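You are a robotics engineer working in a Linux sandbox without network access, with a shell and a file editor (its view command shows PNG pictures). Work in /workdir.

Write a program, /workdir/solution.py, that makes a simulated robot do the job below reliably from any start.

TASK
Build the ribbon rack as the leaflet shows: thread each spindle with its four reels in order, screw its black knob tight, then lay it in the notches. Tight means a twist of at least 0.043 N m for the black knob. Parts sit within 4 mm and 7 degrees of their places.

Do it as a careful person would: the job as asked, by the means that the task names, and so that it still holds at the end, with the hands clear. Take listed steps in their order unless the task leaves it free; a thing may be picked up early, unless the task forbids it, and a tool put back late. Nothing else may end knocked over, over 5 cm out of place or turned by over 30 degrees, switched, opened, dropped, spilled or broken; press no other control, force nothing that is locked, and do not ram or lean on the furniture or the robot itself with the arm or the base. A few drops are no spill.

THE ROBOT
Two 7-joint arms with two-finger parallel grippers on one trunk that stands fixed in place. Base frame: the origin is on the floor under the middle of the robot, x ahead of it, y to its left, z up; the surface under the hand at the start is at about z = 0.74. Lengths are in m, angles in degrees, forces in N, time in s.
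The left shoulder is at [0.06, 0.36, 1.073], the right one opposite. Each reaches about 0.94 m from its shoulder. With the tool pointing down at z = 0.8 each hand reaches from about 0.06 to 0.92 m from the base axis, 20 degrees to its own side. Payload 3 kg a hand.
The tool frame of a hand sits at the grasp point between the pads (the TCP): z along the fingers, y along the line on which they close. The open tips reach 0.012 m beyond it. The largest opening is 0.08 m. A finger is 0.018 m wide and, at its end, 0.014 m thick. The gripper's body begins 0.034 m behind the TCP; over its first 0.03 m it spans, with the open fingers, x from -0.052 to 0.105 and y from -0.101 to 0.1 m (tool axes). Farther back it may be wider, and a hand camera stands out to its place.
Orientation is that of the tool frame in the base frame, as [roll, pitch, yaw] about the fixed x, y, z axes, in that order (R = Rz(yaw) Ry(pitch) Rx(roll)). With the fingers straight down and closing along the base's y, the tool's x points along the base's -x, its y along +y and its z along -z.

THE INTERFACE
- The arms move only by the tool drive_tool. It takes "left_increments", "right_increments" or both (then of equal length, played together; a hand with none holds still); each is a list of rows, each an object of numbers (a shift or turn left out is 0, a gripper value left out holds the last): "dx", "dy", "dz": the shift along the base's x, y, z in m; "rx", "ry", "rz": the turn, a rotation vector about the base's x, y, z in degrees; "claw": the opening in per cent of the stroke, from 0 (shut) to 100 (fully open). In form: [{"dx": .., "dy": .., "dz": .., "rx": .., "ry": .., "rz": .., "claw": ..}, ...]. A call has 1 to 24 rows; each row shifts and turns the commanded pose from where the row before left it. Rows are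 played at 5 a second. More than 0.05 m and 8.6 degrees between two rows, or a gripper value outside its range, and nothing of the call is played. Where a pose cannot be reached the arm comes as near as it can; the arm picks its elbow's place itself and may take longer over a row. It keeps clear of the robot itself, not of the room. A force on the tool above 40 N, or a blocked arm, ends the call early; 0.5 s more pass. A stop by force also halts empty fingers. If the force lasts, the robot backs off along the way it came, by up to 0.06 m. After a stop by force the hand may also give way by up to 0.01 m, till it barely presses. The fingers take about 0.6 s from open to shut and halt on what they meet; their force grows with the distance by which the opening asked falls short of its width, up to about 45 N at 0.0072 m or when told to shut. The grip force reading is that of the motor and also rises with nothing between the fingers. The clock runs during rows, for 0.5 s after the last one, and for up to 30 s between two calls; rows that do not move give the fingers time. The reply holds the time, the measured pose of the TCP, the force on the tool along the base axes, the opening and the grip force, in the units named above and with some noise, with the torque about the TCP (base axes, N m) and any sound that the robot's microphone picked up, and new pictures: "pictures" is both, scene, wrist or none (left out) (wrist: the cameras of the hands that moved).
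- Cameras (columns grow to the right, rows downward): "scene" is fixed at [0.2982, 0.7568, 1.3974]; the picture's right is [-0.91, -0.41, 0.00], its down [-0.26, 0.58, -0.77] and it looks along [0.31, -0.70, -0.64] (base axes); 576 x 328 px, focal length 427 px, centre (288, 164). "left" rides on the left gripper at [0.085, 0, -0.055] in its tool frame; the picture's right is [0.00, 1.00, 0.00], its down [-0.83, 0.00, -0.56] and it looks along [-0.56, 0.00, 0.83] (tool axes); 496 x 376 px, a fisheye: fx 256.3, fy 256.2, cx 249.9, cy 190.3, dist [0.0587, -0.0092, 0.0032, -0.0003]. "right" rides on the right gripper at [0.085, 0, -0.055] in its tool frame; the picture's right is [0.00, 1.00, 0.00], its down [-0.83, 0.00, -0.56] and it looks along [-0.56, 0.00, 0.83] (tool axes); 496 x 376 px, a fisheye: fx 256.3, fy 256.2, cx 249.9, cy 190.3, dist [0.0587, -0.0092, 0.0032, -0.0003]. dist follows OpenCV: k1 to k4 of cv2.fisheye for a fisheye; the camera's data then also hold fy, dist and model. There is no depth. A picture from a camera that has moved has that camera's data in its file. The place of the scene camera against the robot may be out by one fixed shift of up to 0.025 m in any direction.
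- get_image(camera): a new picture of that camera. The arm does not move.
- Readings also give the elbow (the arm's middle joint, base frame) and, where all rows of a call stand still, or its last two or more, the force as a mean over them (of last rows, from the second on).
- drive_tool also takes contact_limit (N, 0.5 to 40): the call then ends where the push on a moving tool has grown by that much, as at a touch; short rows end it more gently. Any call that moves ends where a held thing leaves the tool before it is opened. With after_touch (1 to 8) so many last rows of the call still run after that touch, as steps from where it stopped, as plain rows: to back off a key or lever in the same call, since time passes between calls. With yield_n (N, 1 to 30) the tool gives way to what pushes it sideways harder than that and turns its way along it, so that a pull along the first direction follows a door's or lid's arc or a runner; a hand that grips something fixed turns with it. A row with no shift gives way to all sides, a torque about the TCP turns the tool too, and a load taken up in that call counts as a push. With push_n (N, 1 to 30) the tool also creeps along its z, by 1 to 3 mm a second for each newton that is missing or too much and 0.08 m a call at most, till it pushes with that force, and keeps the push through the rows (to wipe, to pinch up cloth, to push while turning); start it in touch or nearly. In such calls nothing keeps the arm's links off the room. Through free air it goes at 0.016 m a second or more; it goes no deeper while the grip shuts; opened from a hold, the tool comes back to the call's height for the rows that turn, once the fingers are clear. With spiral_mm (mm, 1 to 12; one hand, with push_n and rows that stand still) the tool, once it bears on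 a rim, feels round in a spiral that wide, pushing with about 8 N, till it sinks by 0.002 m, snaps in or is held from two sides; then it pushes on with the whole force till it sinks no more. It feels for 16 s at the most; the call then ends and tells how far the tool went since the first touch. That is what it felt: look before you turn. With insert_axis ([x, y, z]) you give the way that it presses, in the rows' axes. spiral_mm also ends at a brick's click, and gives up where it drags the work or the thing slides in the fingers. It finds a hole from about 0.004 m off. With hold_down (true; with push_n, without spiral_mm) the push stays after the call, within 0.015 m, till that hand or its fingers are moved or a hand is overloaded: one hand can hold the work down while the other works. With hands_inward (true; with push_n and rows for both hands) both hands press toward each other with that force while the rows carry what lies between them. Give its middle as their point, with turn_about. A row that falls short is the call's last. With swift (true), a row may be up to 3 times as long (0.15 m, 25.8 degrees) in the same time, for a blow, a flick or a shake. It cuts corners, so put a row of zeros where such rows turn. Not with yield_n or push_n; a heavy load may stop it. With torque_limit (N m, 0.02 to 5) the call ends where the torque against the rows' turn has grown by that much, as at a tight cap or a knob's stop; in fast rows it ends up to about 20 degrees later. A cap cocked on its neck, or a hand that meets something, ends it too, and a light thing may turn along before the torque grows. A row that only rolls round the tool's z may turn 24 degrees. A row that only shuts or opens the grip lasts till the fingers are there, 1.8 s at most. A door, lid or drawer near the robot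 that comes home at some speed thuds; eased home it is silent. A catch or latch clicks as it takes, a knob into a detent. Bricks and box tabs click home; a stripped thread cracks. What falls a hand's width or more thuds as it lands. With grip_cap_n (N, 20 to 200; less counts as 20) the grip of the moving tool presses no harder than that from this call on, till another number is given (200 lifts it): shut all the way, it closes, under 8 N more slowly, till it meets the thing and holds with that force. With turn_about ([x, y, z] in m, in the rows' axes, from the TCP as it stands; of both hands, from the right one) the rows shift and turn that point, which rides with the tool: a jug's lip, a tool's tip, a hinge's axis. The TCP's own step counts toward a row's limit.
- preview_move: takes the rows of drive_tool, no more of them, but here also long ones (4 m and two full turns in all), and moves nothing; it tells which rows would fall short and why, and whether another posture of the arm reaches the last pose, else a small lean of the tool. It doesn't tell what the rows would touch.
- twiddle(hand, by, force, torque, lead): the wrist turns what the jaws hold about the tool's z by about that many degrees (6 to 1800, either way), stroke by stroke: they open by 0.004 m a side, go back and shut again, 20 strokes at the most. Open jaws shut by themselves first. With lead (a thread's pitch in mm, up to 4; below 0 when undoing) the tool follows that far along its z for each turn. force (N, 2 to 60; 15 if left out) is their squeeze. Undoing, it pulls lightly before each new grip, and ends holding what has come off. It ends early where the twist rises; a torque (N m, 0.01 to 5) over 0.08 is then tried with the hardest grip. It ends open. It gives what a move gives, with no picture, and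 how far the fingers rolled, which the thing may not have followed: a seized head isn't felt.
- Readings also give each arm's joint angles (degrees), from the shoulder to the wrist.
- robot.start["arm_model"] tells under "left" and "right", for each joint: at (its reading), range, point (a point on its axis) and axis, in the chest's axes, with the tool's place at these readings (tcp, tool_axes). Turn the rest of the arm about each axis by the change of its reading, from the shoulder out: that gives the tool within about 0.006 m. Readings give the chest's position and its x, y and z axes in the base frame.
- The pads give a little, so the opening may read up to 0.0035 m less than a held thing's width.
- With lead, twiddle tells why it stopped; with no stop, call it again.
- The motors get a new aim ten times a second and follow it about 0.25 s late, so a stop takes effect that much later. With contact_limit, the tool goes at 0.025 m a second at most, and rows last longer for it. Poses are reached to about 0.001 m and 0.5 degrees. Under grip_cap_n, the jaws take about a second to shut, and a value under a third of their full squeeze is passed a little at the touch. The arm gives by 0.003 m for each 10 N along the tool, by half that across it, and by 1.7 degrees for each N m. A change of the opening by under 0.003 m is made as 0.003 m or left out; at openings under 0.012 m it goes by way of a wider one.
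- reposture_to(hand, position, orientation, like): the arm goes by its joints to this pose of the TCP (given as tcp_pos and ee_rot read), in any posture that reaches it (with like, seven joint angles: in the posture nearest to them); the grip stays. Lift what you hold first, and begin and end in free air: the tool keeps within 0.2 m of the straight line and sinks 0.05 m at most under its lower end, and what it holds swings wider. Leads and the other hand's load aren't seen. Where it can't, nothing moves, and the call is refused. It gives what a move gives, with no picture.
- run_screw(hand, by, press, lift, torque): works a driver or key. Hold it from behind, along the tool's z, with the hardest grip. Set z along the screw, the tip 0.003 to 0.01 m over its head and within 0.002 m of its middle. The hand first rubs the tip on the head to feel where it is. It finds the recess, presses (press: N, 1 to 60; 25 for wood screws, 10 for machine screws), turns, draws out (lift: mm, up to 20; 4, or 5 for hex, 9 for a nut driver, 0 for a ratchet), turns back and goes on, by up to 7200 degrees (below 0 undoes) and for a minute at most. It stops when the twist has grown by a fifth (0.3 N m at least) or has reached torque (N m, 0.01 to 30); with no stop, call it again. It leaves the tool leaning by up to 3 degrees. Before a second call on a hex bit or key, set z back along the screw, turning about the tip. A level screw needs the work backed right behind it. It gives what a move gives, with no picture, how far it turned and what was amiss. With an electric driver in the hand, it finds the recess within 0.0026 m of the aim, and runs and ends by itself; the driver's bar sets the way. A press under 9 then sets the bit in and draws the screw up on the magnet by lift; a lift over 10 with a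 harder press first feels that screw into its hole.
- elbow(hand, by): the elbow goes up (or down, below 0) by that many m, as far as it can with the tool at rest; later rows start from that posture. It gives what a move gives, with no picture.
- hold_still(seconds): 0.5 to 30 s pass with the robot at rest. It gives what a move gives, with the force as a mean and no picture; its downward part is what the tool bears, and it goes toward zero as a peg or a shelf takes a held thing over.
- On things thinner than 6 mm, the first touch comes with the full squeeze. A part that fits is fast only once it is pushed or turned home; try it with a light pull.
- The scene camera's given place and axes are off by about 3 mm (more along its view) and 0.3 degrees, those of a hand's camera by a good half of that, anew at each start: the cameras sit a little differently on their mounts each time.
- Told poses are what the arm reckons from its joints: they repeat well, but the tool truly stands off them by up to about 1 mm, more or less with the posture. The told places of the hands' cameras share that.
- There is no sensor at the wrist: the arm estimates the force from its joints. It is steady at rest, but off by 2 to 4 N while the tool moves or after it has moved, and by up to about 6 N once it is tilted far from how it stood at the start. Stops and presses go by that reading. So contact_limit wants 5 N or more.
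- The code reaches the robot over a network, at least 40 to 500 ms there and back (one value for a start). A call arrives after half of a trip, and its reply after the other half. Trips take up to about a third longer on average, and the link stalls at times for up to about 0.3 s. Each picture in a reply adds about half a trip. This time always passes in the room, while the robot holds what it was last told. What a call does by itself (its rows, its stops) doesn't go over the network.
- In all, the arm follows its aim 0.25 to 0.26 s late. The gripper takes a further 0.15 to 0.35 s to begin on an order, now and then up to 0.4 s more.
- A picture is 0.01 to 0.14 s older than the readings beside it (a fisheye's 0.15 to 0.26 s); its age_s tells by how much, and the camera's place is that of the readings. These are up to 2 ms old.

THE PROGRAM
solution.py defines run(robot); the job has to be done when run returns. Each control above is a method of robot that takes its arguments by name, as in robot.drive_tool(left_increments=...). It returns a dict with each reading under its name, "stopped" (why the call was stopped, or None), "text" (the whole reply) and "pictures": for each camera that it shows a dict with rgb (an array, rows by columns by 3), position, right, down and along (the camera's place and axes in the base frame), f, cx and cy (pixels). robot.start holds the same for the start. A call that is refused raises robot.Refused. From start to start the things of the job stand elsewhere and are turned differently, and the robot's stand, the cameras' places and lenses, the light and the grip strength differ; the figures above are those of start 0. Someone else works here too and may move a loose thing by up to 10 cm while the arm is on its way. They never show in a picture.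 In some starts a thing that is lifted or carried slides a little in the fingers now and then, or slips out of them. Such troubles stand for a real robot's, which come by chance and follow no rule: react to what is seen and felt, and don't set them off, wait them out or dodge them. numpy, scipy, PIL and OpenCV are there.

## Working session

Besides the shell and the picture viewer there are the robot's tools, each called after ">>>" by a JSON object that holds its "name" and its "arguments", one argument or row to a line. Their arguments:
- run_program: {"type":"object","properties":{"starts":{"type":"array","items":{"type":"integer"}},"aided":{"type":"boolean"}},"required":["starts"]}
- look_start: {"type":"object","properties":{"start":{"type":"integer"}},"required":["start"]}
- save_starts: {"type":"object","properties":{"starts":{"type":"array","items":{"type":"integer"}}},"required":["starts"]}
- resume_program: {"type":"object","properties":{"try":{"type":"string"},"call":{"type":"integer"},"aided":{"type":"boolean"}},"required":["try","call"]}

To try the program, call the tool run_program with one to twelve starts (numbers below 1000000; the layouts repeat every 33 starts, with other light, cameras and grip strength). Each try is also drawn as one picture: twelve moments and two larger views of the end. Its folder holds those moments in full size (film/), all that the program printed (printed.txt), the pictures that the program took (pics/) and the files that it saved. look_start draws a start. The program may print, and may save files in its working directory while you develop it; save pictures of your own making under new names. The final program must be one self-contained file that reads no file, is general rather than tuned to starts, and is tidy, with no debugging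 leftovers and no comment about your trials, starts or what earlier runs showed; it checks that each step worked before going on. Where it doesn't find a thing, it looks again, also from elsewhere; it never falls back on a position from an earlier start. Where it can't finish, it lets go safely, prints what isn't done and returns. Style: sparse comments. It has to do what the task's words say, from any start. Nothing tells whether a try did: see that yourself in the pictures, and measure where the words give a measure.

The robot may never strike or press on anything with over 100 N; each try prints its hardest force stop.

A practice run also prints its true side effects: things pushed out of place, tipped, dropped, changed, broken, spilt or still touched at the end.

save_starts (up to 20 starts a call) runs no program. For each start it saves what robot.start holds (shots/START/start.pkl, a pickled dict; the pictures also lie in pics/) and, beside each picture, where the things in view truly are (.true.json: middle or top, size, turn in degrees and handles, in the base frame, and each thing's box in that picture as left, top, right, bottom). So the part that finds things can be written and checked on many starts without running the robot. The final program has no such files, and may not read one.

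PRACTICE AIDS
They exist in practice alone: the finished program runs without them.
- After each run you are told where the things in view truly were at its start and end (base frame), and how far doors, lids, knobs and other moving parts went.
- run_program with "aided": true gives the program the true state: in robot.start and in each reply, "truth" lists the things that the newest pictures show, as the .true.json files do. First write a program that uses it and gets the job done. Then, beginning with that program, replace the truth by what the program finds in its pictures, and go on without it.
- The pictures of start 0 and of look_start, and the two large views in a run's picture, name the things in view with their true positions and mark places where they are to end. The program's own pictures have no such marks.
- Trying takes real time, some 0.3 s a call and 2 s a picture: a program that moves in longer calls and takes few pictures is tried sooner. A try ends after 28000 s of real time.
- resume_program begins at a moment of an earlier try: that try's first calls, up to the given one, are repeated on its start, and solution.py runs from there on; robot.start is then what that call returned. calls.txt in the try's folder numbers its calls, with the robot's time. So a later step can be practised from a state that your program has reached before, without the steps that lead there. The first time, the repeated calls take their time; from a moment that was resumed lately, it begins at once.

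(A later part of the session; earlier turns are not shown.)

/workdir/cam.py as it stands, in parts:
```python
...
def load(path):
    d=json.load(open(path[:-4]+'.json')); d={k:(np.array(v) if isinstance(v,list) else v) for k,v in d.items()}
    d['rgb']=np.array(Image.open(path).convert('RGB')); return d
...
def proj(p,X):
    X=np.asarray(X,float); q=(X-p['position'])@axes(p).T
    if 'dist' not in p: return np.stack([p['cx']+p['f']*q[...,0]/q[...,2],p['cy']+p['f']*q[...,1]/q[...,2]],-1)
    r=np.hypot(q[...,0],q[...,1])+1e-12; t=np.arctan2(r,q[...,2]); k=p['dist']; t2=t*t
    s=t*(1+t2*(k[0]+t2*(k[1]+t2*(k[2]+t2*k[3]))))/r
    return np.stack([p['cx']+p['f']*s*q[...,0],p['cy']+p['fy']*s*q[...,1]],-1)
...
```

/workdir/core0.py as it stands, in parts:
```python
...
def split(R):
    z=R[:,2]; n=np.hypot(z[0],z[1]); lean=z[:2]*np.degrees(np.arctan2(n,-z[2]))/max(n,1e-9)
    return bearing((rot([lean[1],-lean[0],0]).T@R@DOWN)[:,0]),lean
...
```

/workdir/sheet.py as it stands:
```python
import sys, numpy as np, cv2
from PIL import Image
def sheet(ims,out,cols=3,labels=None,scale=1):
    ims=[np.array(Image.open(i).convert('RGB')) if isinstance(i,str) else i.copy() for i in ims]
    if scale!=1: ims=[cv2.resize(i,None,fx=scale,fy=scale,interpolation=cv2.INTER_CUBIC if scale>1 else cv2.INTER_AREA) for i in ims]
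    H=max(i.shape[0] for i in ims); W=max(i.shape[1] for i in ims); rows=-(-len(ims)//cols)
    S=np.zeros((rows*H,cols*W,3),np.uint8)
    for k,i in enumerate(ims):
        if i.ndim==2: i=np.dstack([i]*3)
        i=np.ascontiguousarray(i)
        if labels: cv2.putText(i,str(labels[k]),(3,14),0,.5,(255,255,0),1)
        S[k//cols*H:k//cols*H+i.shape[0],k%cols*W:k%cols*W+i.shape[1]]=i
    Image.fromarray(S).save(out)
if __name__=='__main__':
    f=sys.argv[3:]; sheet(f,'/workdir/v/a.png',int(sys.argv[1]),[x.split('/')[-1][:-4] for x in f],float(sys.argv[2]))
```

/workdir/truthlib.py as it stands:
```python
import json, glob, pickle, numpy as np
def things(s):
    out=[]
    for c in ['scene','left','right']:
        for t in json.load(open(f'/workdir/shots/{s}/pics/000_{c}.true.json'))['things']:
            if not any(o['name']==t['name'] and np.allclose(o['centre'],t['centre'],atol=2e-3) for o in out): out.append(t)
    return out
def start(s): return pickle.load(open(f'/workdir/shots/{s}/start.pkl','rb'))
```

```bash
cd /workdir
cat > col1.py <<'E'
from cam import *
from truthlib import *
import collections, pickle, glob
from sheet import sheet
def views():
    for s in range(33):
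        d=start(s); T=things(s)
        for c in ('left','right'): yield (s,c),d['pictures'][c],T
    for f in sorted(glob.glob('runs/013_*/log.pkl')):
        for e in pickle.load(open(f,'rb')):
            if 'pic' in e and e['tag'].split()[0] in('survey','calib','hover'): yield (f[14:15],e['hand'],e['tag']),e['pic'],e['truth']
S=collections.defaultdict(list); tab=[]
for key,p,T in views():
    rgb=p['rgb'].astype(float)
    def samp(X):
        uv=proj(p,X); ok=(uv[:,0]>15)&(uv[:,0]<480)&(uv[:,1]>5)&(uv[:,1]<245)
        uv=uv[ok].round().astype(int); return rgb[uv[:,1],uv[:,0]]
    g=np.stack(np.meshgrid(np.arange(.5,.88,.01),np.arange(-.5,.55,.01),[.74]),-1).reshape(-1,3)
    t=samp(g)
    if len(t)<50: continue
    ref=np.median(t,0); tab.append((key,ref))
    for q in t[::10]: S['table'].append(np.log((q+4)/(ref+4)))
    a=np.arange(12)*np.pi/6; ring=np.c_[np.cos(a),np.sin(a),0*a]
    for o in T:
        c=np.array(o['centre']); n=o['name']; y=np.radians(o['yaw']); u=np.array([np.cos(y),np.sin(y),0]); v=np.array([-u[1],u[0],0]); Z=np.array([0,0,1.])
        d=p['position']-c; d[2]=0; far=np.linalg.norm(d); d/=far
        if 'reel' in n:
            k=n.split()[0]; X={k:c+ring*.019+Z*.012,'ring':c+ring*.0095+Z*.012}
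            if far>.15: X[k+'_side']=(c+d*.025)[None]
        elif 'knob' in n: X={'knob':c+ring*.007+Z*.012}
        elif 'spindle' in n: X={'shaft':c+np.linspace(-.02,.05,6)[:,None]*Z,'head':(c-Z*.057+d*.013)[None]}
        elif 'base' in n: X={'base':c+ring*.04+Z*.007,'ruler':c+Z*.007-v*.0745+np.linspace(-.06,.06,5)[:,None]*u}
        elif 'notched' in n: X={'cheek':c+Z*.015+np.linspace(-.02,.02,5)[:,None]*v}
        else: X={'block':c+Z*.008+np.linspace(-.04,.04,5)[:,None]*v}
        for k,x in X.items():
            q=samp(x)
            if len(q): S[k].append(np.log((np.median(q,0)+4)/(ref+4)))
for k,v in sorted(S.items()):
    v=np.array(v); L=v.mean(1); a=v[:,0]-v[:,1]; b=v[:,1]-v[:,2]
    print('%-12s'%k,len(v),*[n+str(np.percentile(x,[3,50,97]).round(2)) for n,x in (('L',L),('rg',a),('gb',b))])
print([(k[:2],r.round().astype(int).tolist()) for k,r in tab[:66:5]])
print([r.round().astype(int).tolist() for k,r in tab[66:] if k[0]=='1' and k[1]=='left'])
E
python3 col1.py
```

```text
base         219 L[-0.09  0.01  0.09] rg[0.11 0.14 0.16] gb[0.15 0.22 0.26]
block        125 L[-1.31 -0.86 -0.51] rg[0.14 0.27 0.33] gb[0.15 0.24 0.32]
blue         155 L[-0.65 -0.51 -0.24] rg[-0.48 -0.41 -0.16] gb[-0.73 -0.66 -0.43]
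blue_side    108 L[-1.19 -1.01 -0.76] rg[-0.45 -0.37 -0.23] gb[-0.72 -0.62 -0.51]
cheek        195 L[-1.48 -1.16 -0.72] rg[0.23 0.3  0.38] gb[0.12 0.25 0.4 ]
green        143 L[-0.7  -0.61 -0.37] rg[-0.64 -0.59 -0.29] gb[0.33 0.65 0.7 ]
green_side   135 L[-1.18 -1.05 -0.88] rg[-0.65 -0.58 -0.46] gb[0.49 0.61 0.69]
head         230 L[-0.47 -0.19 -0.  ] rg[0.1  0.15 0.19] gb[0.14 0.22 0.28]
knob         201 L[-1.24 -1.06 -0.61] rg[-0.03  0.01  0.04] gb[-0.14 -0.07 -0.02]
orange       171 L[-0.55 -0.4  -0.19] rg[0.51 0.62 0.67] gb[0.4  0.71 0.91]
orange_side  111 L[-1.17 -0.9  -0.7 ] rg[0.54 0.64 0.69] gb[0.44 0.68 0.83]
pink         158 L[-0.1   0.02  0.16] rg[0.45 0.54 0.6 ] gb[-0.39 -0.31 -0.24]
pink_side    125 L[-0.94 -0.51 -0.36] rg[0.49 0.57 0.62] gb[-0.36 -0.3  -0.18]
purple       149 L[-0.52 -0.39 -0.18] rg[0.22 0.37 0.44] gb[-0.8  -0.71 -0.49]
purple_side  113 L[-1.23 -0.91 -0.69] rg[0.28 0.35 0.42] gb[-0.79 -0.69 -0.54]
red          146 L[-0.84 -0.69 -0.39] rg[0.73 1.1  1.22] gb[-0.14 -0.09 -0.01]
red_side     107 L[-1.37 -1.12 -0.83] rg[0.72 1.02 1.17] gb[-0.16 -0.07  0.04]
ring         1166 L[-0.36  0.18  0.34] rg[-0.17  0.04  0.4 ] gb[-0.31 -0.02  0.34]
ruler        206 L[-0.32 -0.19 -0.02] rg[0.12 0.16 0.18] gb[0.34 0.99 1.2 ]
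shaft        181 L[-0.51 -0.29 -0.07] rg[0.09 0.16 0.2 ] gb[0.13 0.25 0.33]
table        47902 L[-1.1  -0.    0.16] rg[-0.05 -0.01  0.34] gb[-0.11 -0.01  0.41]
teal         144 L[-0.6  -0.49 -0.32] rg[-1.11 -1.02 -0.63] gb[-0.09 -0.03 -0.  ]
teal_side    117 L[-1.07 -0.93 -0.71] rg[-1.09 -0.93 -0.69] gb[-0.08 -0.03  0.02]
yellow       165 L[-0.32 -0.22 -0.06] rg[0.12 0.16 0.18] gb[0.64 1.12 1.3 ]
yellow_side  126 L[-0.89 -0.69 -0.43] rg[0.15 0.18 0.21] gb[0.79 1.08 1.22]
[((0, 'left'), [141, 128, 114]), ((2, 'right'), [146, 137, 116]), ((5, 'left'), [134, 131, 124]), ((7, 'right'), [139, 143, 131]), ((10, 'left'), [136, 137, 126]), ((12, 'right'), [127, 122, 106]), ((15, 'left'), [156, 142, 117]), ((17, 'right'), [186, 180, 156]), ((20, 'left'), [174, 171, 154]), ((22, 'right'), [121, 109, 100]), ((25, 'left'), [174, 162, 146]), ((27, 'right'), [150, 143, 123]), ((30, 'left'), [167, 155, 129]), ((32, 'right'), [188, 172, 149])]
[[147, 146, 129], [137, 135, 120], [141, 140, 125], [142, 139, 124], [136, 134, 116], [129, 126, 108], [138, 137, 119], [147, 143, 123], [134, 132, 117], [131, 130, 114], [150, 147, 130], [125, 124, 112], [123, 122, 110], [130, 129, 113], [143, 140, 123], [134, 133, 120]]
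```

```bash
cd /workdir; ls; cat core0.py
```

```text
an1.py
cam.py
col1.py
core0.py
ex1.py
ex10.py
ex2.py
ex3.py
ex4.py
ex5.py
ex6.py
ex7.py
ex8.py
ex9.py
exlib.py
layouts.py
m1.py
pics
runs
sheet.py
shots
solution.py
start0
truthlib.py
v
import numpy as np, pickle
from scipy.spatial.transform import Rotation as Rot
DOWN=np.diag([-1.,1,-1]); UP=np.array([0,0,1.])
def rot(v): return Rot.from_rotvec(v,degrees=True).as_matrix()
def rotvec(R): return Rot.from_matrix(R).as_rotvec(degrees=True)
def heading(a): return np.array([np.cos(np.radians(a)),np.sin(np.radians(a)),0])
def bearing(v): return float(np.degrees(np.arctan2(v[1],v[0])))
def wrap(a): return (a+180)%360-180
def attitude(yaw,lean=(0,0)): return rot([lean[1],-lean[0],0])@rot([0,0,yaw])@DOWN
def split(R):
    z=R[:,2]; n=np.hypot(z[0],z[1]); lean=z[:2]*np.degrees(np.arctan2(n,-z[2]))/max(n,1e-9)
    return bearing((rot([lean[1],-lean[0],0]).T@R@DOWN)[:,0]),lean
def row(d=(0,0,0),w=(0,0,0),**k): return dict(zip(('dx','dy','dz','rx','ry','rz'),map(float,[*d,*w])),**k)
class Arm:
    def __init__(s,link,name):
        s.link=link; s.name=name; s.side=1 if name=='left' else -1; s.shoulder=np.array([.06,.36*s.side,1.073])
    def read(s,k): return s.link.last[s.name+'_'+k]
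    @property
    def p(s): return np.array(s.read('tcp_pos'))
    @property
    def R(s): return Rot.from_euler('xyz',s.read('ee_rot'),degrees=True).as_matrix()
    def drive(s,rows,**kw):
        for i in range(0,len(rows),24):
            r=s.link.call('drive_tool',**{s.name+'_increments':rows[i:i+24]},**kw)
            if r['stopped']: break
        return r
    def rows(s,p,R,step=.04,turn=8):
        p0,R0=s.p,s.R; y0,l0=split(R0); y1,l1=split(R)
        c=bearing(p0-s.shoulder)+s.side*s.read('joint angles')[6]; y0=c+wrap(y0-c)
        c=bearing(p-s.shoulder)-s.side*45; y1=c+wrap(y1-c)
        n=max(1,int(np.ceil(max(np.linalg.norm(p-p0)/step,(abs(y1-y0)+np.linalg.norm(l1-l0))/turn))))
        Rs=[attitude(y0+(y1-y0)*k/n,l0+(l1-l0)*k/n) for k in range(n+1)]
        return [row((p-p0)/n,rotvec(B@A.T)) for A,B in zip(Rs,Rs[1:])]
    def go(s,p=None,R=None,width=None,exact=False,step=.04,**kw):
        p=s.p if p is None else np.array(p,float); R=s.R if R is None else R
        rows=s.rows(p,R,step)
        if width is not None: rows[0]['claw']=width/.0008
        r=s.drive(rows+[row()],**kw)
        for _ in range(3 if exact else 0):
            if r['stopped'] or (np.linalg.norm(p-s.p)<.0003 and np.linalg.norm(rotvec(R@s.R.T))<.25): break
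            r=s.drive(s.rows(p,R)+[row()])
        if r['stopped'] or np.linalg.norm(p-s.p)>.004: print('SHORT',s.name,p.round(3),s.p,r['stopped'],s.link.extra())
        return r
    def grip(s,w,**kw): return s.drive([{'claw':w/.0008}],**kw)
    def look(s): return s.link.call('get_image',camera=s.name)['pictures'][s.name]
    def show(s,tag=''): print(tag,s.name,s.link.last['time'],s.p,s.read('ee_rot'),'F',s.read('force'),'w',s.read('gripper_width'),'J',[round(j) for j in s.read('joint angles')])
class Link:
    def __init__(s,robot): s.robot=robot; s.last=dict(robot.start)
    def call(s,name,**kw):
        r=getattr(s.robot,name)(**kw); s.last.update(r); return r
    def extra(s): return [x for x in s.last['text'].split('\n') if not x.startswith(('left_','right_','chest','time','left j','right j'))]
    def near(s,name,xy):
        T=[t for t in s.last['truth'] if name in t['name']]
        return min(T,key=lambda t:np.linalg.norm(np.array(t['centre'][:2])-xy[:2])) if T else None
    def tell(s,name,xy):
        t=s.near(name,np.array(xy)); return t and (t['centre'],t['yaw'],t['tilt'])
```

```bash
cd /workdir; cat cam.py truthlib.py sheet.py; cat ex8.py ex9.py
```

```text
import numpy as np, cv2, json
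from PIL import Image
def load(path):
    d=json.load(open(path[:-4]+'.json')); d={k:(np.array(v) if isinstance(v,list) else v) for k,v in d.items()}
    d['rgb']=np.array(Image.open(path).convert('RGB')); return d
def axes(p): return np.array([p['right'],p['down'],p['along']],float)
def proj(p,X):
    X=np.asarray(X,float); q=(X-p['position'])@axes(p).T
    if 'dist' not in p: return np.stack([p['cx']+p['f']*q[...,0]/q[...,2],p['cy']+p['f']*q[...,1]/q[...,2]],-1)
    r=np.hypot(q[...,0],q[...,1])+1e-12; t=np.arctan2(r,q[...,2]); k=p['dist']; t2=t*t
    s=t*(1+t2*(k[0]+t2*(k[1]+t2*(k[2]+t2*k[3]))))/r
    return np.stack([p['cx']+p['f']*s*q[...,0],p['cy']+p['fy']*s*q[...,1]],-1)
def ray(p,uv):
    uv=np.asarray(uv,float); x=(uv[...,0]-p['cx'])/p['f']; y=(uv[...,1]-p['cy'])/p.get('fy',p['f'])
    if 'dist' not in p: q=np.stack([x,y,np.ones_like(x)],-1)
    else:
        r=np.hypot(x,y)+1e-12; t=r.copy(); k=p['dist']
        for _ in range(12): t2=t*t; t=r/(1+t2*(k[0]+t2*(k[1]+t2*(k[2]+t2*k[3]))))
        q=np.stack([np.sin(t)*x/r,np.sin(t)*y/r,np.cos(t)],-1)
    q=q@axes(p); return q/np.linalg.norm(q,axis=-1,keepdims=True)
def onz(p,uv,z):
    d=ray(p,uv); return p['position']+d*((z-p['position'][2])/d[...,2])[...,None]
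def tri(ps,uvs):
    A=0;b=0
    for p,uv in zip(ps,uvs):
        d=ray(p,uv); M=np.eye(3)-np.outer(d,d); A=A+M; b=b+M@p['position']
    return np.linalg.solve(A,b)
def plane(p,o,u,v,w,h,res):
    a,b=np.meshgrid((np.arange(int(w/res))+.5)*res-w/2,(np.arange(int(h/res))+.5)*res-h/2)
    X=np.asarray(o)+a[...,None]*np.asarray(u,float)+b[...,None]*np.asarray(v,float)
    m=proj(p,X).astype(np.float32); return cv2.remap(p['rgb'],m[...,0],m[...,1],cv2.INTER_CUBIC)
import json, glob, pickle, numpy as np
def things(s):
    out=[]
    for c in ['scene','left','right']:
        for t in json.load(open(f'/workdir/shots/{s}/pics/000_{c}.true.json'))['things']:
            if not any(o['name']==t['name'] and np.allclose(o['centre'],t['centre'],atol=2e-3) for o in out): out.append(t)
    return out
def start(s): return pickle.load(open(f'/workdir/shots/{s}/start.pkl','rb'))
import sys, numpy as np, cv2
from PIL import Image
def sheet(ims,out,cols=3,labels=None,scale=1):
    ims=[np.array(Image.open(i).convert('RGB')) if isinstance(i,str) else i.copy() for i in ims]
    if scale!=1: ims=[cv2.resize(i,None,fx=scale,fy=scale,interpolation=cv2.INTER_CUBIC if scale>1 else cv2.INTER_AREA) for i in ims]
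    H=max(i.shape[0] for i in ims); W=max(i.shape[1] for i in ims); rows=-(-len(ims)//cols)
    S=np.zeros((rows*H,cols*W,3),np.uint8)
    for k,i in enumerate(ims):
        if i.ndim==2: i=np.dstack([i]*3)
        i=np.ascontiguousarray(i)
        if labels: cv2.putText(i,str(labels[k]),(3,14),0,.5,(255,255,0),1)
        S[k//cols*H:k//cols*H+i.shape[0],k%cols*W:k%cols*W+i.shape[1]]=i
    Image.fromarray(S).save(out)
if __name__=='__main__':
    f=sys.argv[3:]; sheet(f,'/workdir/v/a.png',int(sys.argv[1]),[x.split('/')[-1][:-4] for x in f],float(sys.argv[2]))
def run(robot):
    k=Link(robot); L=Arm(k,'left'); Rt=Arm(k,'right')
    park=lambda A:(A.go([*A.p[:2],max(A.p[2],.97)]),A.go([.42,.58*A.side,1.0],attitude(0)))
    park(Rt)
    S=np.array([.566,.35,0]); W=np.array([.53,-.11,0])
    L.go(S+UP*.93,attitude(0),width=.03); L.go(S+UP*.85,exact=True); L.grip(0); L.look(); L.go(S+UP*.95); L.go(W+UP*.95,attitude(-30)); L.look(); L.go(W+UP*.86); L.go(W+UP*.8495,step=.004); L.show('set'); L.grip(.03); L.go(W+UP*.95); L.look(); print(k.tell('spindle',W))
    park(L)
    for i,c in enumerate(([.762,-.127,0],[.743,-.049,0],[.499,.046,0],[.648,.059,0])):
        c=np.array(c); R=attitude(0)
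        Rt.go(c+UP*.94,R,width=.07); Rt.go(c+UP*.82,R); Rt.look(); Rt.go(c+UP*.76,R,exact=True); Rt.grip(0,grip_cap_n=200); Rt.look()
        Rt.go(c+UP*.94); Rt.go(W+UP*.94,R,exact=True); Rt.look(); W=np.array(k.near('spindle',W)['centre'])*[1,1,0]
        assert W[0]>.48
        Rt.go(W+UP*.90,R,exact=True); Rt.go(W+UP*max(.845,.792+.024*i),R,contact_limit=6); Rt.grip(.065); print(k.extra()); Rt.go(W+UP*.94); Rt.look(); print(k.tell(['red','orange','yellow','green'][i],W),k.tell('spindle',W))
    park(Rt)
    c=np.array([.497,.381,0]); R=attitude(-30)
    L.go(c+UP*.94,R,width=.05); L.go(c+UP*.82,R); L.look(); L.go(c+UP*.765,R,exact=True); L.grip(0); L.look(); L.go(c+UP*.95)
    az=bearing(W-L.shoulder); R=attitude(az+100)
    L.go(W+UP*.95,R,exact=True); L.look(); W=np.array(k.near('spindle',W)['centre'])*[1,1,0]; L.go(W+UP*.903,R,exact=True); L.look()
    z=.8985
    for i in range(8):
        L.go(W+UP*z,R,exact=True); L.grip(0)
        N=15 if i<6 else 22
        L.drive([row([0,0,-N*.0003/2-.0005])]*2+[row()]*2)
        e=W+UP*z-L.p; e[2]=0; w=rotvec(R@L.R.T); w[2]=0
        L.drive([row(e,w)]+[row()]); f=L.read('force')
        L.drive([row([0,0,-.0008/20],[0,0,-15])]*20+[row()]*2); f2=L.read('mean force'); z=L.p[2]+.0005; q=L.p
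        L.drive([row(-e+[0,0,N*.0003+.001],-w),{'claw':52},row(),row(),row()]); L.look()
        print(i,f,f2,q,k.tell('knob',W),k.tell('spindle',W),k.extra())
        L.drive([row(w=[0,0,20])]*15)
    L.go(W+UP*.96); park(L)
def run(robot):
    k=Link(robot); L=Arm(k,'left'); Rt=Arm(k,'right')
    park=lambda A:(A.go([*A.p[:2],max(A.p[2],.97)]),A.go([.42,.58*A.side,1.0],attitude(0)))
    W=np.array([.527,-.11,0]); phi=60; d=heading(phi)
    R=attitude(phi)
    Rt.go(W+UP*.96,R,width=.05); Rt.look(); Rt.go(W+UP*.897,R,exact=True); Rt.grip(0); Rt.go(W+UP*1.04); Rt.look()
    M=np.array([.55,0,.96]); a=(UP-d)/2**.5; z=-(UP+d)/2**.5
    Rt.go(M+a*.08,attitude(phi,45*d[:2]),exact=True); Rt.show('give'); Rt.look(); print(k.tell('spindle',M),k.tell('knob',M))
    RL=attitude(phi,-45*d[:2])
    L.go(M-z*.09+[0,.1,.05],RL,width=.075); L.go(M-z*.07,RL); L.show('pre'); L.look(); L.go(M-z*.006,RL,exact=True,step=.02); L.show('at'); L.look(); Rt.look(); k.call('get_image',camera='scene')
    L.grip(0); L.show('grip'); Rt.show(); Rt.grip(.05); Rt.go(M+a*.14); L.look(); Rt.look(); print(k.tell('spindle',M),k.tell('knob',M),k.tell('orange',M),k.tell('yellow',M))
    park(Rt)
    u=heading(8); v=heading(98); B=np.array([.616,.216,0])-v*.034; R=attitude(188)
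    L.go(B+UP*.93,R); L.show('over'); L.look(); L.go(B+UP*.85,R,exact=True); L.look(); print(k.tell('spindle',B),k.tell('knob',B),k.tell('orange',B),k.tell('yellow',B))
    s=np.array(k.near('spindle',B)['centre'])+u*.013; e=(B-s)*[1,1,0]; print(e)
    L.go(B+e+UP*.85,R,exact=True); L.look(); L.go(B+e+UP*.795,R,contact_limit=6); L.show('down'); L.look(); print(k.tell('spindle',B))
    L.grip(.056); L.go(B+e+UP*.9); L.look();print(k.tell('spindle',B),k.tell('knob',B),k.tell('orange',B),k.tell('yellow',B))
    park(L)
```

```bash
cd /workdir; cat ex10.py ex7.py; ls runs runs/013_start1 | head -40; python3 -c "
import pickle
L=pickle.load(open('runs/013_start1/log.pkl','rb'))
print(len(L)); print([(l['tag'],l['hand']) for l in L if l['pic'] is not None])
print(L[0]['pic'].keys()); 
for t in L[0]['truth']: print(t)
"
```

```text
LOG=[]
def snap(A,tag):
    p=A.look(); LOG.append(dict(tag=tag,hand=A.name,pic=p,p=A.p,R=A.R,width=A.read('gripper_width'),truth=A.link.last['truth'],time=A.link.last['time']))
def note(A,tag):
    LOG.append(dict(tag=tag,hand=A.name,p=A.p,R=A.R,width=A.read('gripper_width'),truth=A.link.last.get('truth'),time=A.link.last['time'],extra=A.link.extra()))
def run(robot):
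    k=Link(robot); L=Arm(k,'left'); Rt=Arm(k,'right')
    park=lambda A:(A.go([*A.p[:2],max(A.p[2],.97)]),A.go([.42,.58*A.side,1.0],attitude(0)))
    W=[]
    def merge():
        for t in k.last['truth']:
            same=[o for o in W if o['name']==t['name']]
            n=2 if any(x in t['name'] for x in ('knob','spindle','notched')) else 1
            d=[np.linalg.norm(np.array(o['centre'])-t['centre']) for o in same]
            if len(same)<n and (not d or min(d)>.01): W.append(dict(t))
            elif n==1 or min(d)<.01: same[int(np.argmin(d))].update(t)
    try:
        park(Rt); park(L)
        for A in (Rt,L):
            s=A.side
            for x,y,z in ((.55,.42,1.02),(.72,.40,1.0),(.70,.12,1.0),(.55,.12,1.02)):
                A.go([x,y*s,z],attitude(0)); A.drive([row()]); snap(A,'survey'); merge()
            c=min((np.array(t['centre']) for t in W if 'reel' in t['name']),key=lambda c:np.linalg.norm(c[:2]-[.6,.1*s]))
            c=np.array([min(c[0],.64),max(c[1]*s,0)*s,0]); az=bearing(c-A.shoulder)
            for dy,z,l in ((90,.93,0),(0,.93,0),(-90,.93,0),(-180,.93,0),(-180,.96,25),(-90,1.02,0),(0,.96,-20)):
                y=az+s*dy; A.go(c+UP*z+heading(y)*(0 if z<.95 else -.02),attitude(y,heading(az)[:2]*l)); A.drive([row()]); snap(A,'calib')
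            park(A)
        for A in (L,Rt):
            for t in W:
                n=t['name']; c=np.array(t['centre'])*[1,1,0]
                if 'base' in n or 'block' in n or (c[1]>0.05)!=(A is L) or np.linalg.norm((c-A.shoulder)[:2])>.77: continue
                z,w={'reel':(.76,.07),'knob':(.766,.05),'spindle':(.85,.03),'cheek':(.806,.03)}[n.split()[-1]]
                others=[np.array(o['centre'][:2])-c[:2] for o in W if o is not t and ('spindle' in o['name'] or 'notched' in o['name'])]
                def room(y):
                    q=np.array([[d@heading(y)[:2],d@heading(y+90)[:2]] for d in others])
                    return np.min(np.maximum(np.minimum(np.abs(q[:,0])-.04,9),np.abs(q[:,1])-.11).clip(max=.2)*((q[:,0]>0)|(np.abs(q[:,1])>.04)|(q[:,0]<-.14)))
                y=t['yaw']+90 if 'notched' in n else max(range(-40,41,10),key=lambda y:min(room(y),.05)-abs(y)*1e-5)
                if 'notched' not in n and 'spindle' not in n and room(y)<.03: continue
                R=attitude(y)
                A.go(c+UP*.97,R,width=w); A.go(c+UP*max(z+.06,.89),R); snap(A,'hover '+n)
                o=k.near(n,c); c2=np.array(o['centre'])*[1,1,0] if o else c+9
                if np.linalg.norm(c2-c)>.004: print('MOVED',n,c,c2,k.last['time']); A.go(c+UP*.97); merge(); continue
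                if A.go(c+UP*z,R,exact=True)['stopped']: A.go(c+UP*.97); continue
                A.grip(0); snap(A,'grip '+n)
                for i,(p,Q) in enumerate(((c+UP*(z+.04),R),(c+UP*(z+.17),R),(c+UP*(z+.17)+(np.array([.6,.2*A.side,0])-c)*.7,attitude(y-60*A.side)),(c+UP*(z+.17),R))):
                    r=A.go(p,Q); note(A,'carry%d '%i+n)
                    if r['stopped']: break
                snap(A,'held '+n)
                if A.read('gripper_width')>.004 and not r['stopped']:
                    A.go(c+UP*(z+.015),R,exact=True); A.go(c+UP*(z+.0005),R,contact_limit=7)
                A.grip(w); A.go(c+UP*.97); snap(A,'after '+n)
            park(A)
    finally:
        pickle.dump(LOG,open('log.pkl','wb'))
def run(robot):
    k=Link(robot); L=Arm(k,'left'); Rt=Arm(k,'right')
    u=heading(8); B=np.array([.616,.216,0])
    for c,sg in (([.744,.397,0],1),([.749,.45,0],-1)):
        c=np.array(c); R=attitude(-5)
        L.go(c+UP*.93,R,width=.03); L.go(c+UP*.85,R,exact=True); L.look(); L.go(c+UP*.806,R,exact=True); L.grip(0); L.look(); L.show('grip')
        L.go(c+UP*.95,R,step=.02); L.look(); print(k.tell('notched',c))
        if sg==1:
            L.go([.6,.12,1.0],attitude(0)); Rt.go([.6,-.12,1.02],attitude(90,(0,45))); Rt.look()
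            L.go([.6,.12,1.0],attitude(90)); Rt.look(); L.go([.6,.12,1.0],attitude(-90)); Rt.look()
            Rt.go([.5,-.2,1.0],attitude(0))
        t=B+sg*.0594*u; R=attitude(-82)
        L.go(t+UP*.95,R); L.go(t+UP*.85,R,exact=True); L.look(); L.go(t+UP*.817,R,exact=True); L.look(); print(k.tell('notched',t))
        L.go(t+UP*.800,R,contact_limit=8); L.show('in'); L.look(); print(k.tell('notched',t),k.tell('base',t))
        L.grip(.025); L.go(t+UP*.93); L.look(); print(k.tell('notched',t),k.tell('base',t))
    S=np.array([.566,.35,0]); W=np.array([.53,-.11,0])
    L.go(S+UP*.93,attitude(0),width=.03); L.go(S+UP*.85,exact=True); L.grip(0); L.look(); L.go(S+UP*.95); L.go(W+UP*.95,attitude(-30)); L.look(); L.go(W+UP*.848,contact_limit=6); L.show('set'); L.grip(.03); L.go(W+UP*.95); L.look(); print(k.tell('spindle',W))
    L.go([.5,.3,1.0],attitude(0))
    for i,c in enumerate(([.762,-.127,0],[.743,-.049,0],[.499,.046,0],[.648,.059,0])):
        c=np.array(c); R=attitude(0)
        Rt.go(c+UP*.92,R,width=.07); Rt.go(c+UP*.82,R); Rt.look(); Rt.go(c+UP*.76,R,exact=True); Rt.grip(0,grip_cap_n=200); Rt.look(); Rt.show('reel')
        Rt.go(c+UP*.94); Rt.go(W+UP*.94,R,exact=True); Rt.look(); W=np.array(k.near('spindle',W)['centre'])*[1,1,0]
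        Rt.go(W+UP*.90,R,exact=True); Rt.go(W+UP*max(.845,.792+.024*i),R,contact_limit=6); Rt.show('on'); Rt.grip(.065); print(k.extra()); Rt.go(W+UP*.94); Rt.look(); print(k.tell('reel',W),k.tell('spindle',W))
runs:
003_start0
004_start0
005_start0
006_start0
007_start0
008_start0
009_start0
010_start0
011_start0
012_start0
013_start1
013_start2
013_start4
013_start5
013_start6
013_start7

runs/013_start1:
calls.txt
film
film.png
log.pkl
pics
printed.txt
solution.py
108Traceback (most recent call last):
  File "<string>", line 4, in <module>
    print(len(L)); print([(l['tag'],l['hand']) for l in L if l['pic'] is not None])
                                                             ~^^^^^^^
KeyError: 'pic'
```

View /workdir/start0/pics/000_scene.png

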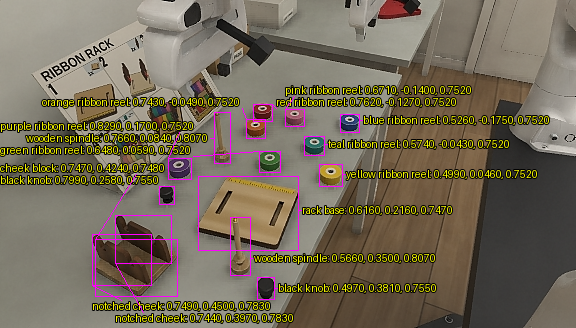

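```bash
cd /workdir; python3 -c "
import pickle
from sheet import sheet
L=pickle.load(open('runs/013_start1/log.pkl','rb'))
P=[l for l in L if 'pic' in l]
print([(i,l['tag'],l['hand']) for i,l in enumerate(L) if 'pic' in l])
print(P[0]['pic'].keys()); 
for t in L[0]['truth']: print(t)
S=[l for l in P if l['tag']=='survey']
sheet([l['pic']['rgb'] for l in S],'v/a.png',4,[str(l['p']) for l in S])
"
```

```text
[(0, 'survey', 'right'), (1, 'survey', 'right'), (2, 'survey', 'right'), (3, 'survey', 'right'), (4, 'calib', 'right'), (5, 'calib', 'right'), (6, 'calib', 'right'), (7, 'calib', 'right'), (8, 'calib', 'right'), (9, 'calib', 'right'), (10, 'calib', 'right'), (11, 'survey', 'left'), (12, 'survey', 'left'), (13, 'survey', 'left'), (14, 'survey', 'left'), (15, 'calib', 'left'), (16, 'calib', 'left'), (17, 'calib', 'left'), (18, 'calib', 'left'), (19, 'calib', 'left'), (20, 'calib', 'left'), (21, 'calib', 'left'), (22, 'hover notched cheek', 'left'), (23, 'grip notched cheek', 'left'), (28, 'held notched cheek', 'left'), (29, 'after notched cheek', 'left'), (30, 'hover notched cheek', 'left'), (31, 'grip notched cheek', 'left'), (36, 'held notched cheek', 'left'), (37, 'after notched cheek', 'left'), (38, 'hover blue ribbon reel', 'left'), (39, 'grip blue ribbon reel', 'left'), (44, 'held blue ribbon reel', 'left'), (45, 'after blue ribbon reel', 'left'), (46, 'hover black knob', 'left'), (47, 'grip black knob', 'left'), (52, 'held black knob', 'left'), (53, 'after black knob', 'left'), (54, 'hover black knob', 'left'), (55, 'grip black knob', 'left'), (60, 'held black knob', 'left'), (61, 'after black knob', 'left'), (62, 'hover red ribbon reel', 'right'), (63, 'grip red ribbon reel', 'right'), (68, 'held red ribbon reel', 'right'), (69, 'after red ribbon reel', 'right'),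 (70, 'hover orange ribbon reel', 'right'), (71, 'grip orange ribbon reel', 'right'), (74, 'held orange ribbon reel', 'right'), (75, 'after orange ribbon reel', 'right'), (76, 'hover yellow ribbon reel', 'right'), (77, 'grip yellow ribbon reel', 'right'), (82, 'held yellow ribbon reel', 'right'), (83, 'after yellow ribbon reel', 'right'), (84, 'hover teal ribbon reel', 'right'), (85, 'grip teal ribbon reel', 'right'), (90, 'held teal ribbon reel', 'right'), (91, 'after teal ribbon reel', 'right'), (92, 'hover purple ribbon reel', 'right'), (93, 'grip purple ribbon reel', 'right'), (98, 'held purple ribbon reel', 'right'), (99, 'after purple ribbon reel', 'right'), (100, 'hover pink ribbon reel', 'right'), (101, 'grip pink ribbon reel', 'right'), (106, 'held pink ribbon reel', 'right'), (107, 'after pink ribbon reel', 'right')]
dict_keys(['position', 'right', 'down', 'along', 'f', 'cx', 'cy', 'fy', 'dist', 'model', 'age_s', 'rgb'])
{'name': 'rack base', 'centre': [0.571, 0.125, 0.747], 'size': [0.17, 0.164, 0.014], 'yaw': -174.0, 'tilt': 0, 'foot_top_z': [0.74, 0.754]}
{'name': 'notched cheek', 'centre': [0.793, 0.291, 0.783], 'size': [0.009, 0.12, 0.07], 'yaw': -90.0, 'tilt': 0, 'foot_top_z': [0.747, 0.818]}
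{'name': 'notched cheek', 'centre': [0.793, 0.237, 0.783], 'size': [0.009, 0.12, 0.07], 'yaw': -90.0, 'tilt': 0, 'foot_top_z': [0.747, 0.818]}
{'name': 'wooden spindle', 'centre': [0.863, 0.358, 0.807], 'size': [0.036, 0.036, 0.134], 'yaw': 149.0, 'tilt': 0, 'foot_top_z': [0.74, 0.874]}
{'name': 'red ribbon reel', 'centre': [0.518, -0.176, 0.752], 'size': [0.05, 0.05, 0.024], 'yaw': 68.0, 'tilt': 0, 'foot_top_z': [0.74, 0.764]}
{'name': 'orange ribbon reel', 'centre': [0.628, -0.154, 0.752], 'size': [0.05, 0.05, 0.024], 'yaw': 74.0, 'tilt': 0, 'foot_top_z': [0.74, 0.764]}
{'name': 'yellow ribbon reel', 'centre': [0.677, -0.07, 0.752], 'size': [0.05, 0.05, 0.024], 'yaw': -110.0, 'tilt': 0, 'foot_top_z': [0.74, 0.764]}
{'name': 'green ribbon reel', 'centre': [0.792, -0.043, 0.752], 'size': [0.05, 0.05, 0.024], 'yaw': 124.0, 'tilt': 0, 'foot_top_z': [0.74, 0.764]}
{'name': 'wooden spindle', 'centre': [0.796, 0.052, 0.807], 'size': [0.036, 0.036, 0.134], 'yaw': -15.0, 'tilt': 0, 'foot_top_z': [0.74, 0.874]}
{'name': 'teal ribbon reel', 'centre': [0.681, -0.337, 0.752], 'size': [0.05, 0.05, 0.024], 'yaw': 159.0, 'tilt': 0, 'foot_top_z': [0.74, 0.764]}
{'name': 'blue ribbon reel', 'centre': [0.721, 0.125, 0.752], 'size': [0.05, 0.05, 0.024], 'yaw': -116.0, 'tilt': 0, 'foot_top_z': [0.74, 0.764]}
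{'name': 'purple ribbon reel', 'centre': [0.552, -0.26, 0.752], 'size': [0.05, 0.05, 0.024], 'yaw': -23.0, 'tilt': 0, 'foot_top_z': [0.74, 0.764]}
{'name': 'pink ribbon reel', 'centre': [0.521, -0.018, 0.752], 'size': [0.05, 0.05, 0.024], 'yaw': -160.0, 'tilt': 0, 'foot_top_z': [0.74, 0.764]}
{'name': 'black knob', 'centre': [0.607, 0.35, 0.755], 'size': [0.03, 0.03, 0.031], 'yaw': -149.0, 'tilt': 0, 'foot_top_z': [0.74, 0.771]}
{'name': 'black knob', 'centre': [0.787, 0.416, 0.755], 'size': [0.03, 0.03, 0.031], 'yaw': 125.0, 'tilt': 0, 'foot_top_z': [0.74, 0.771]}
```

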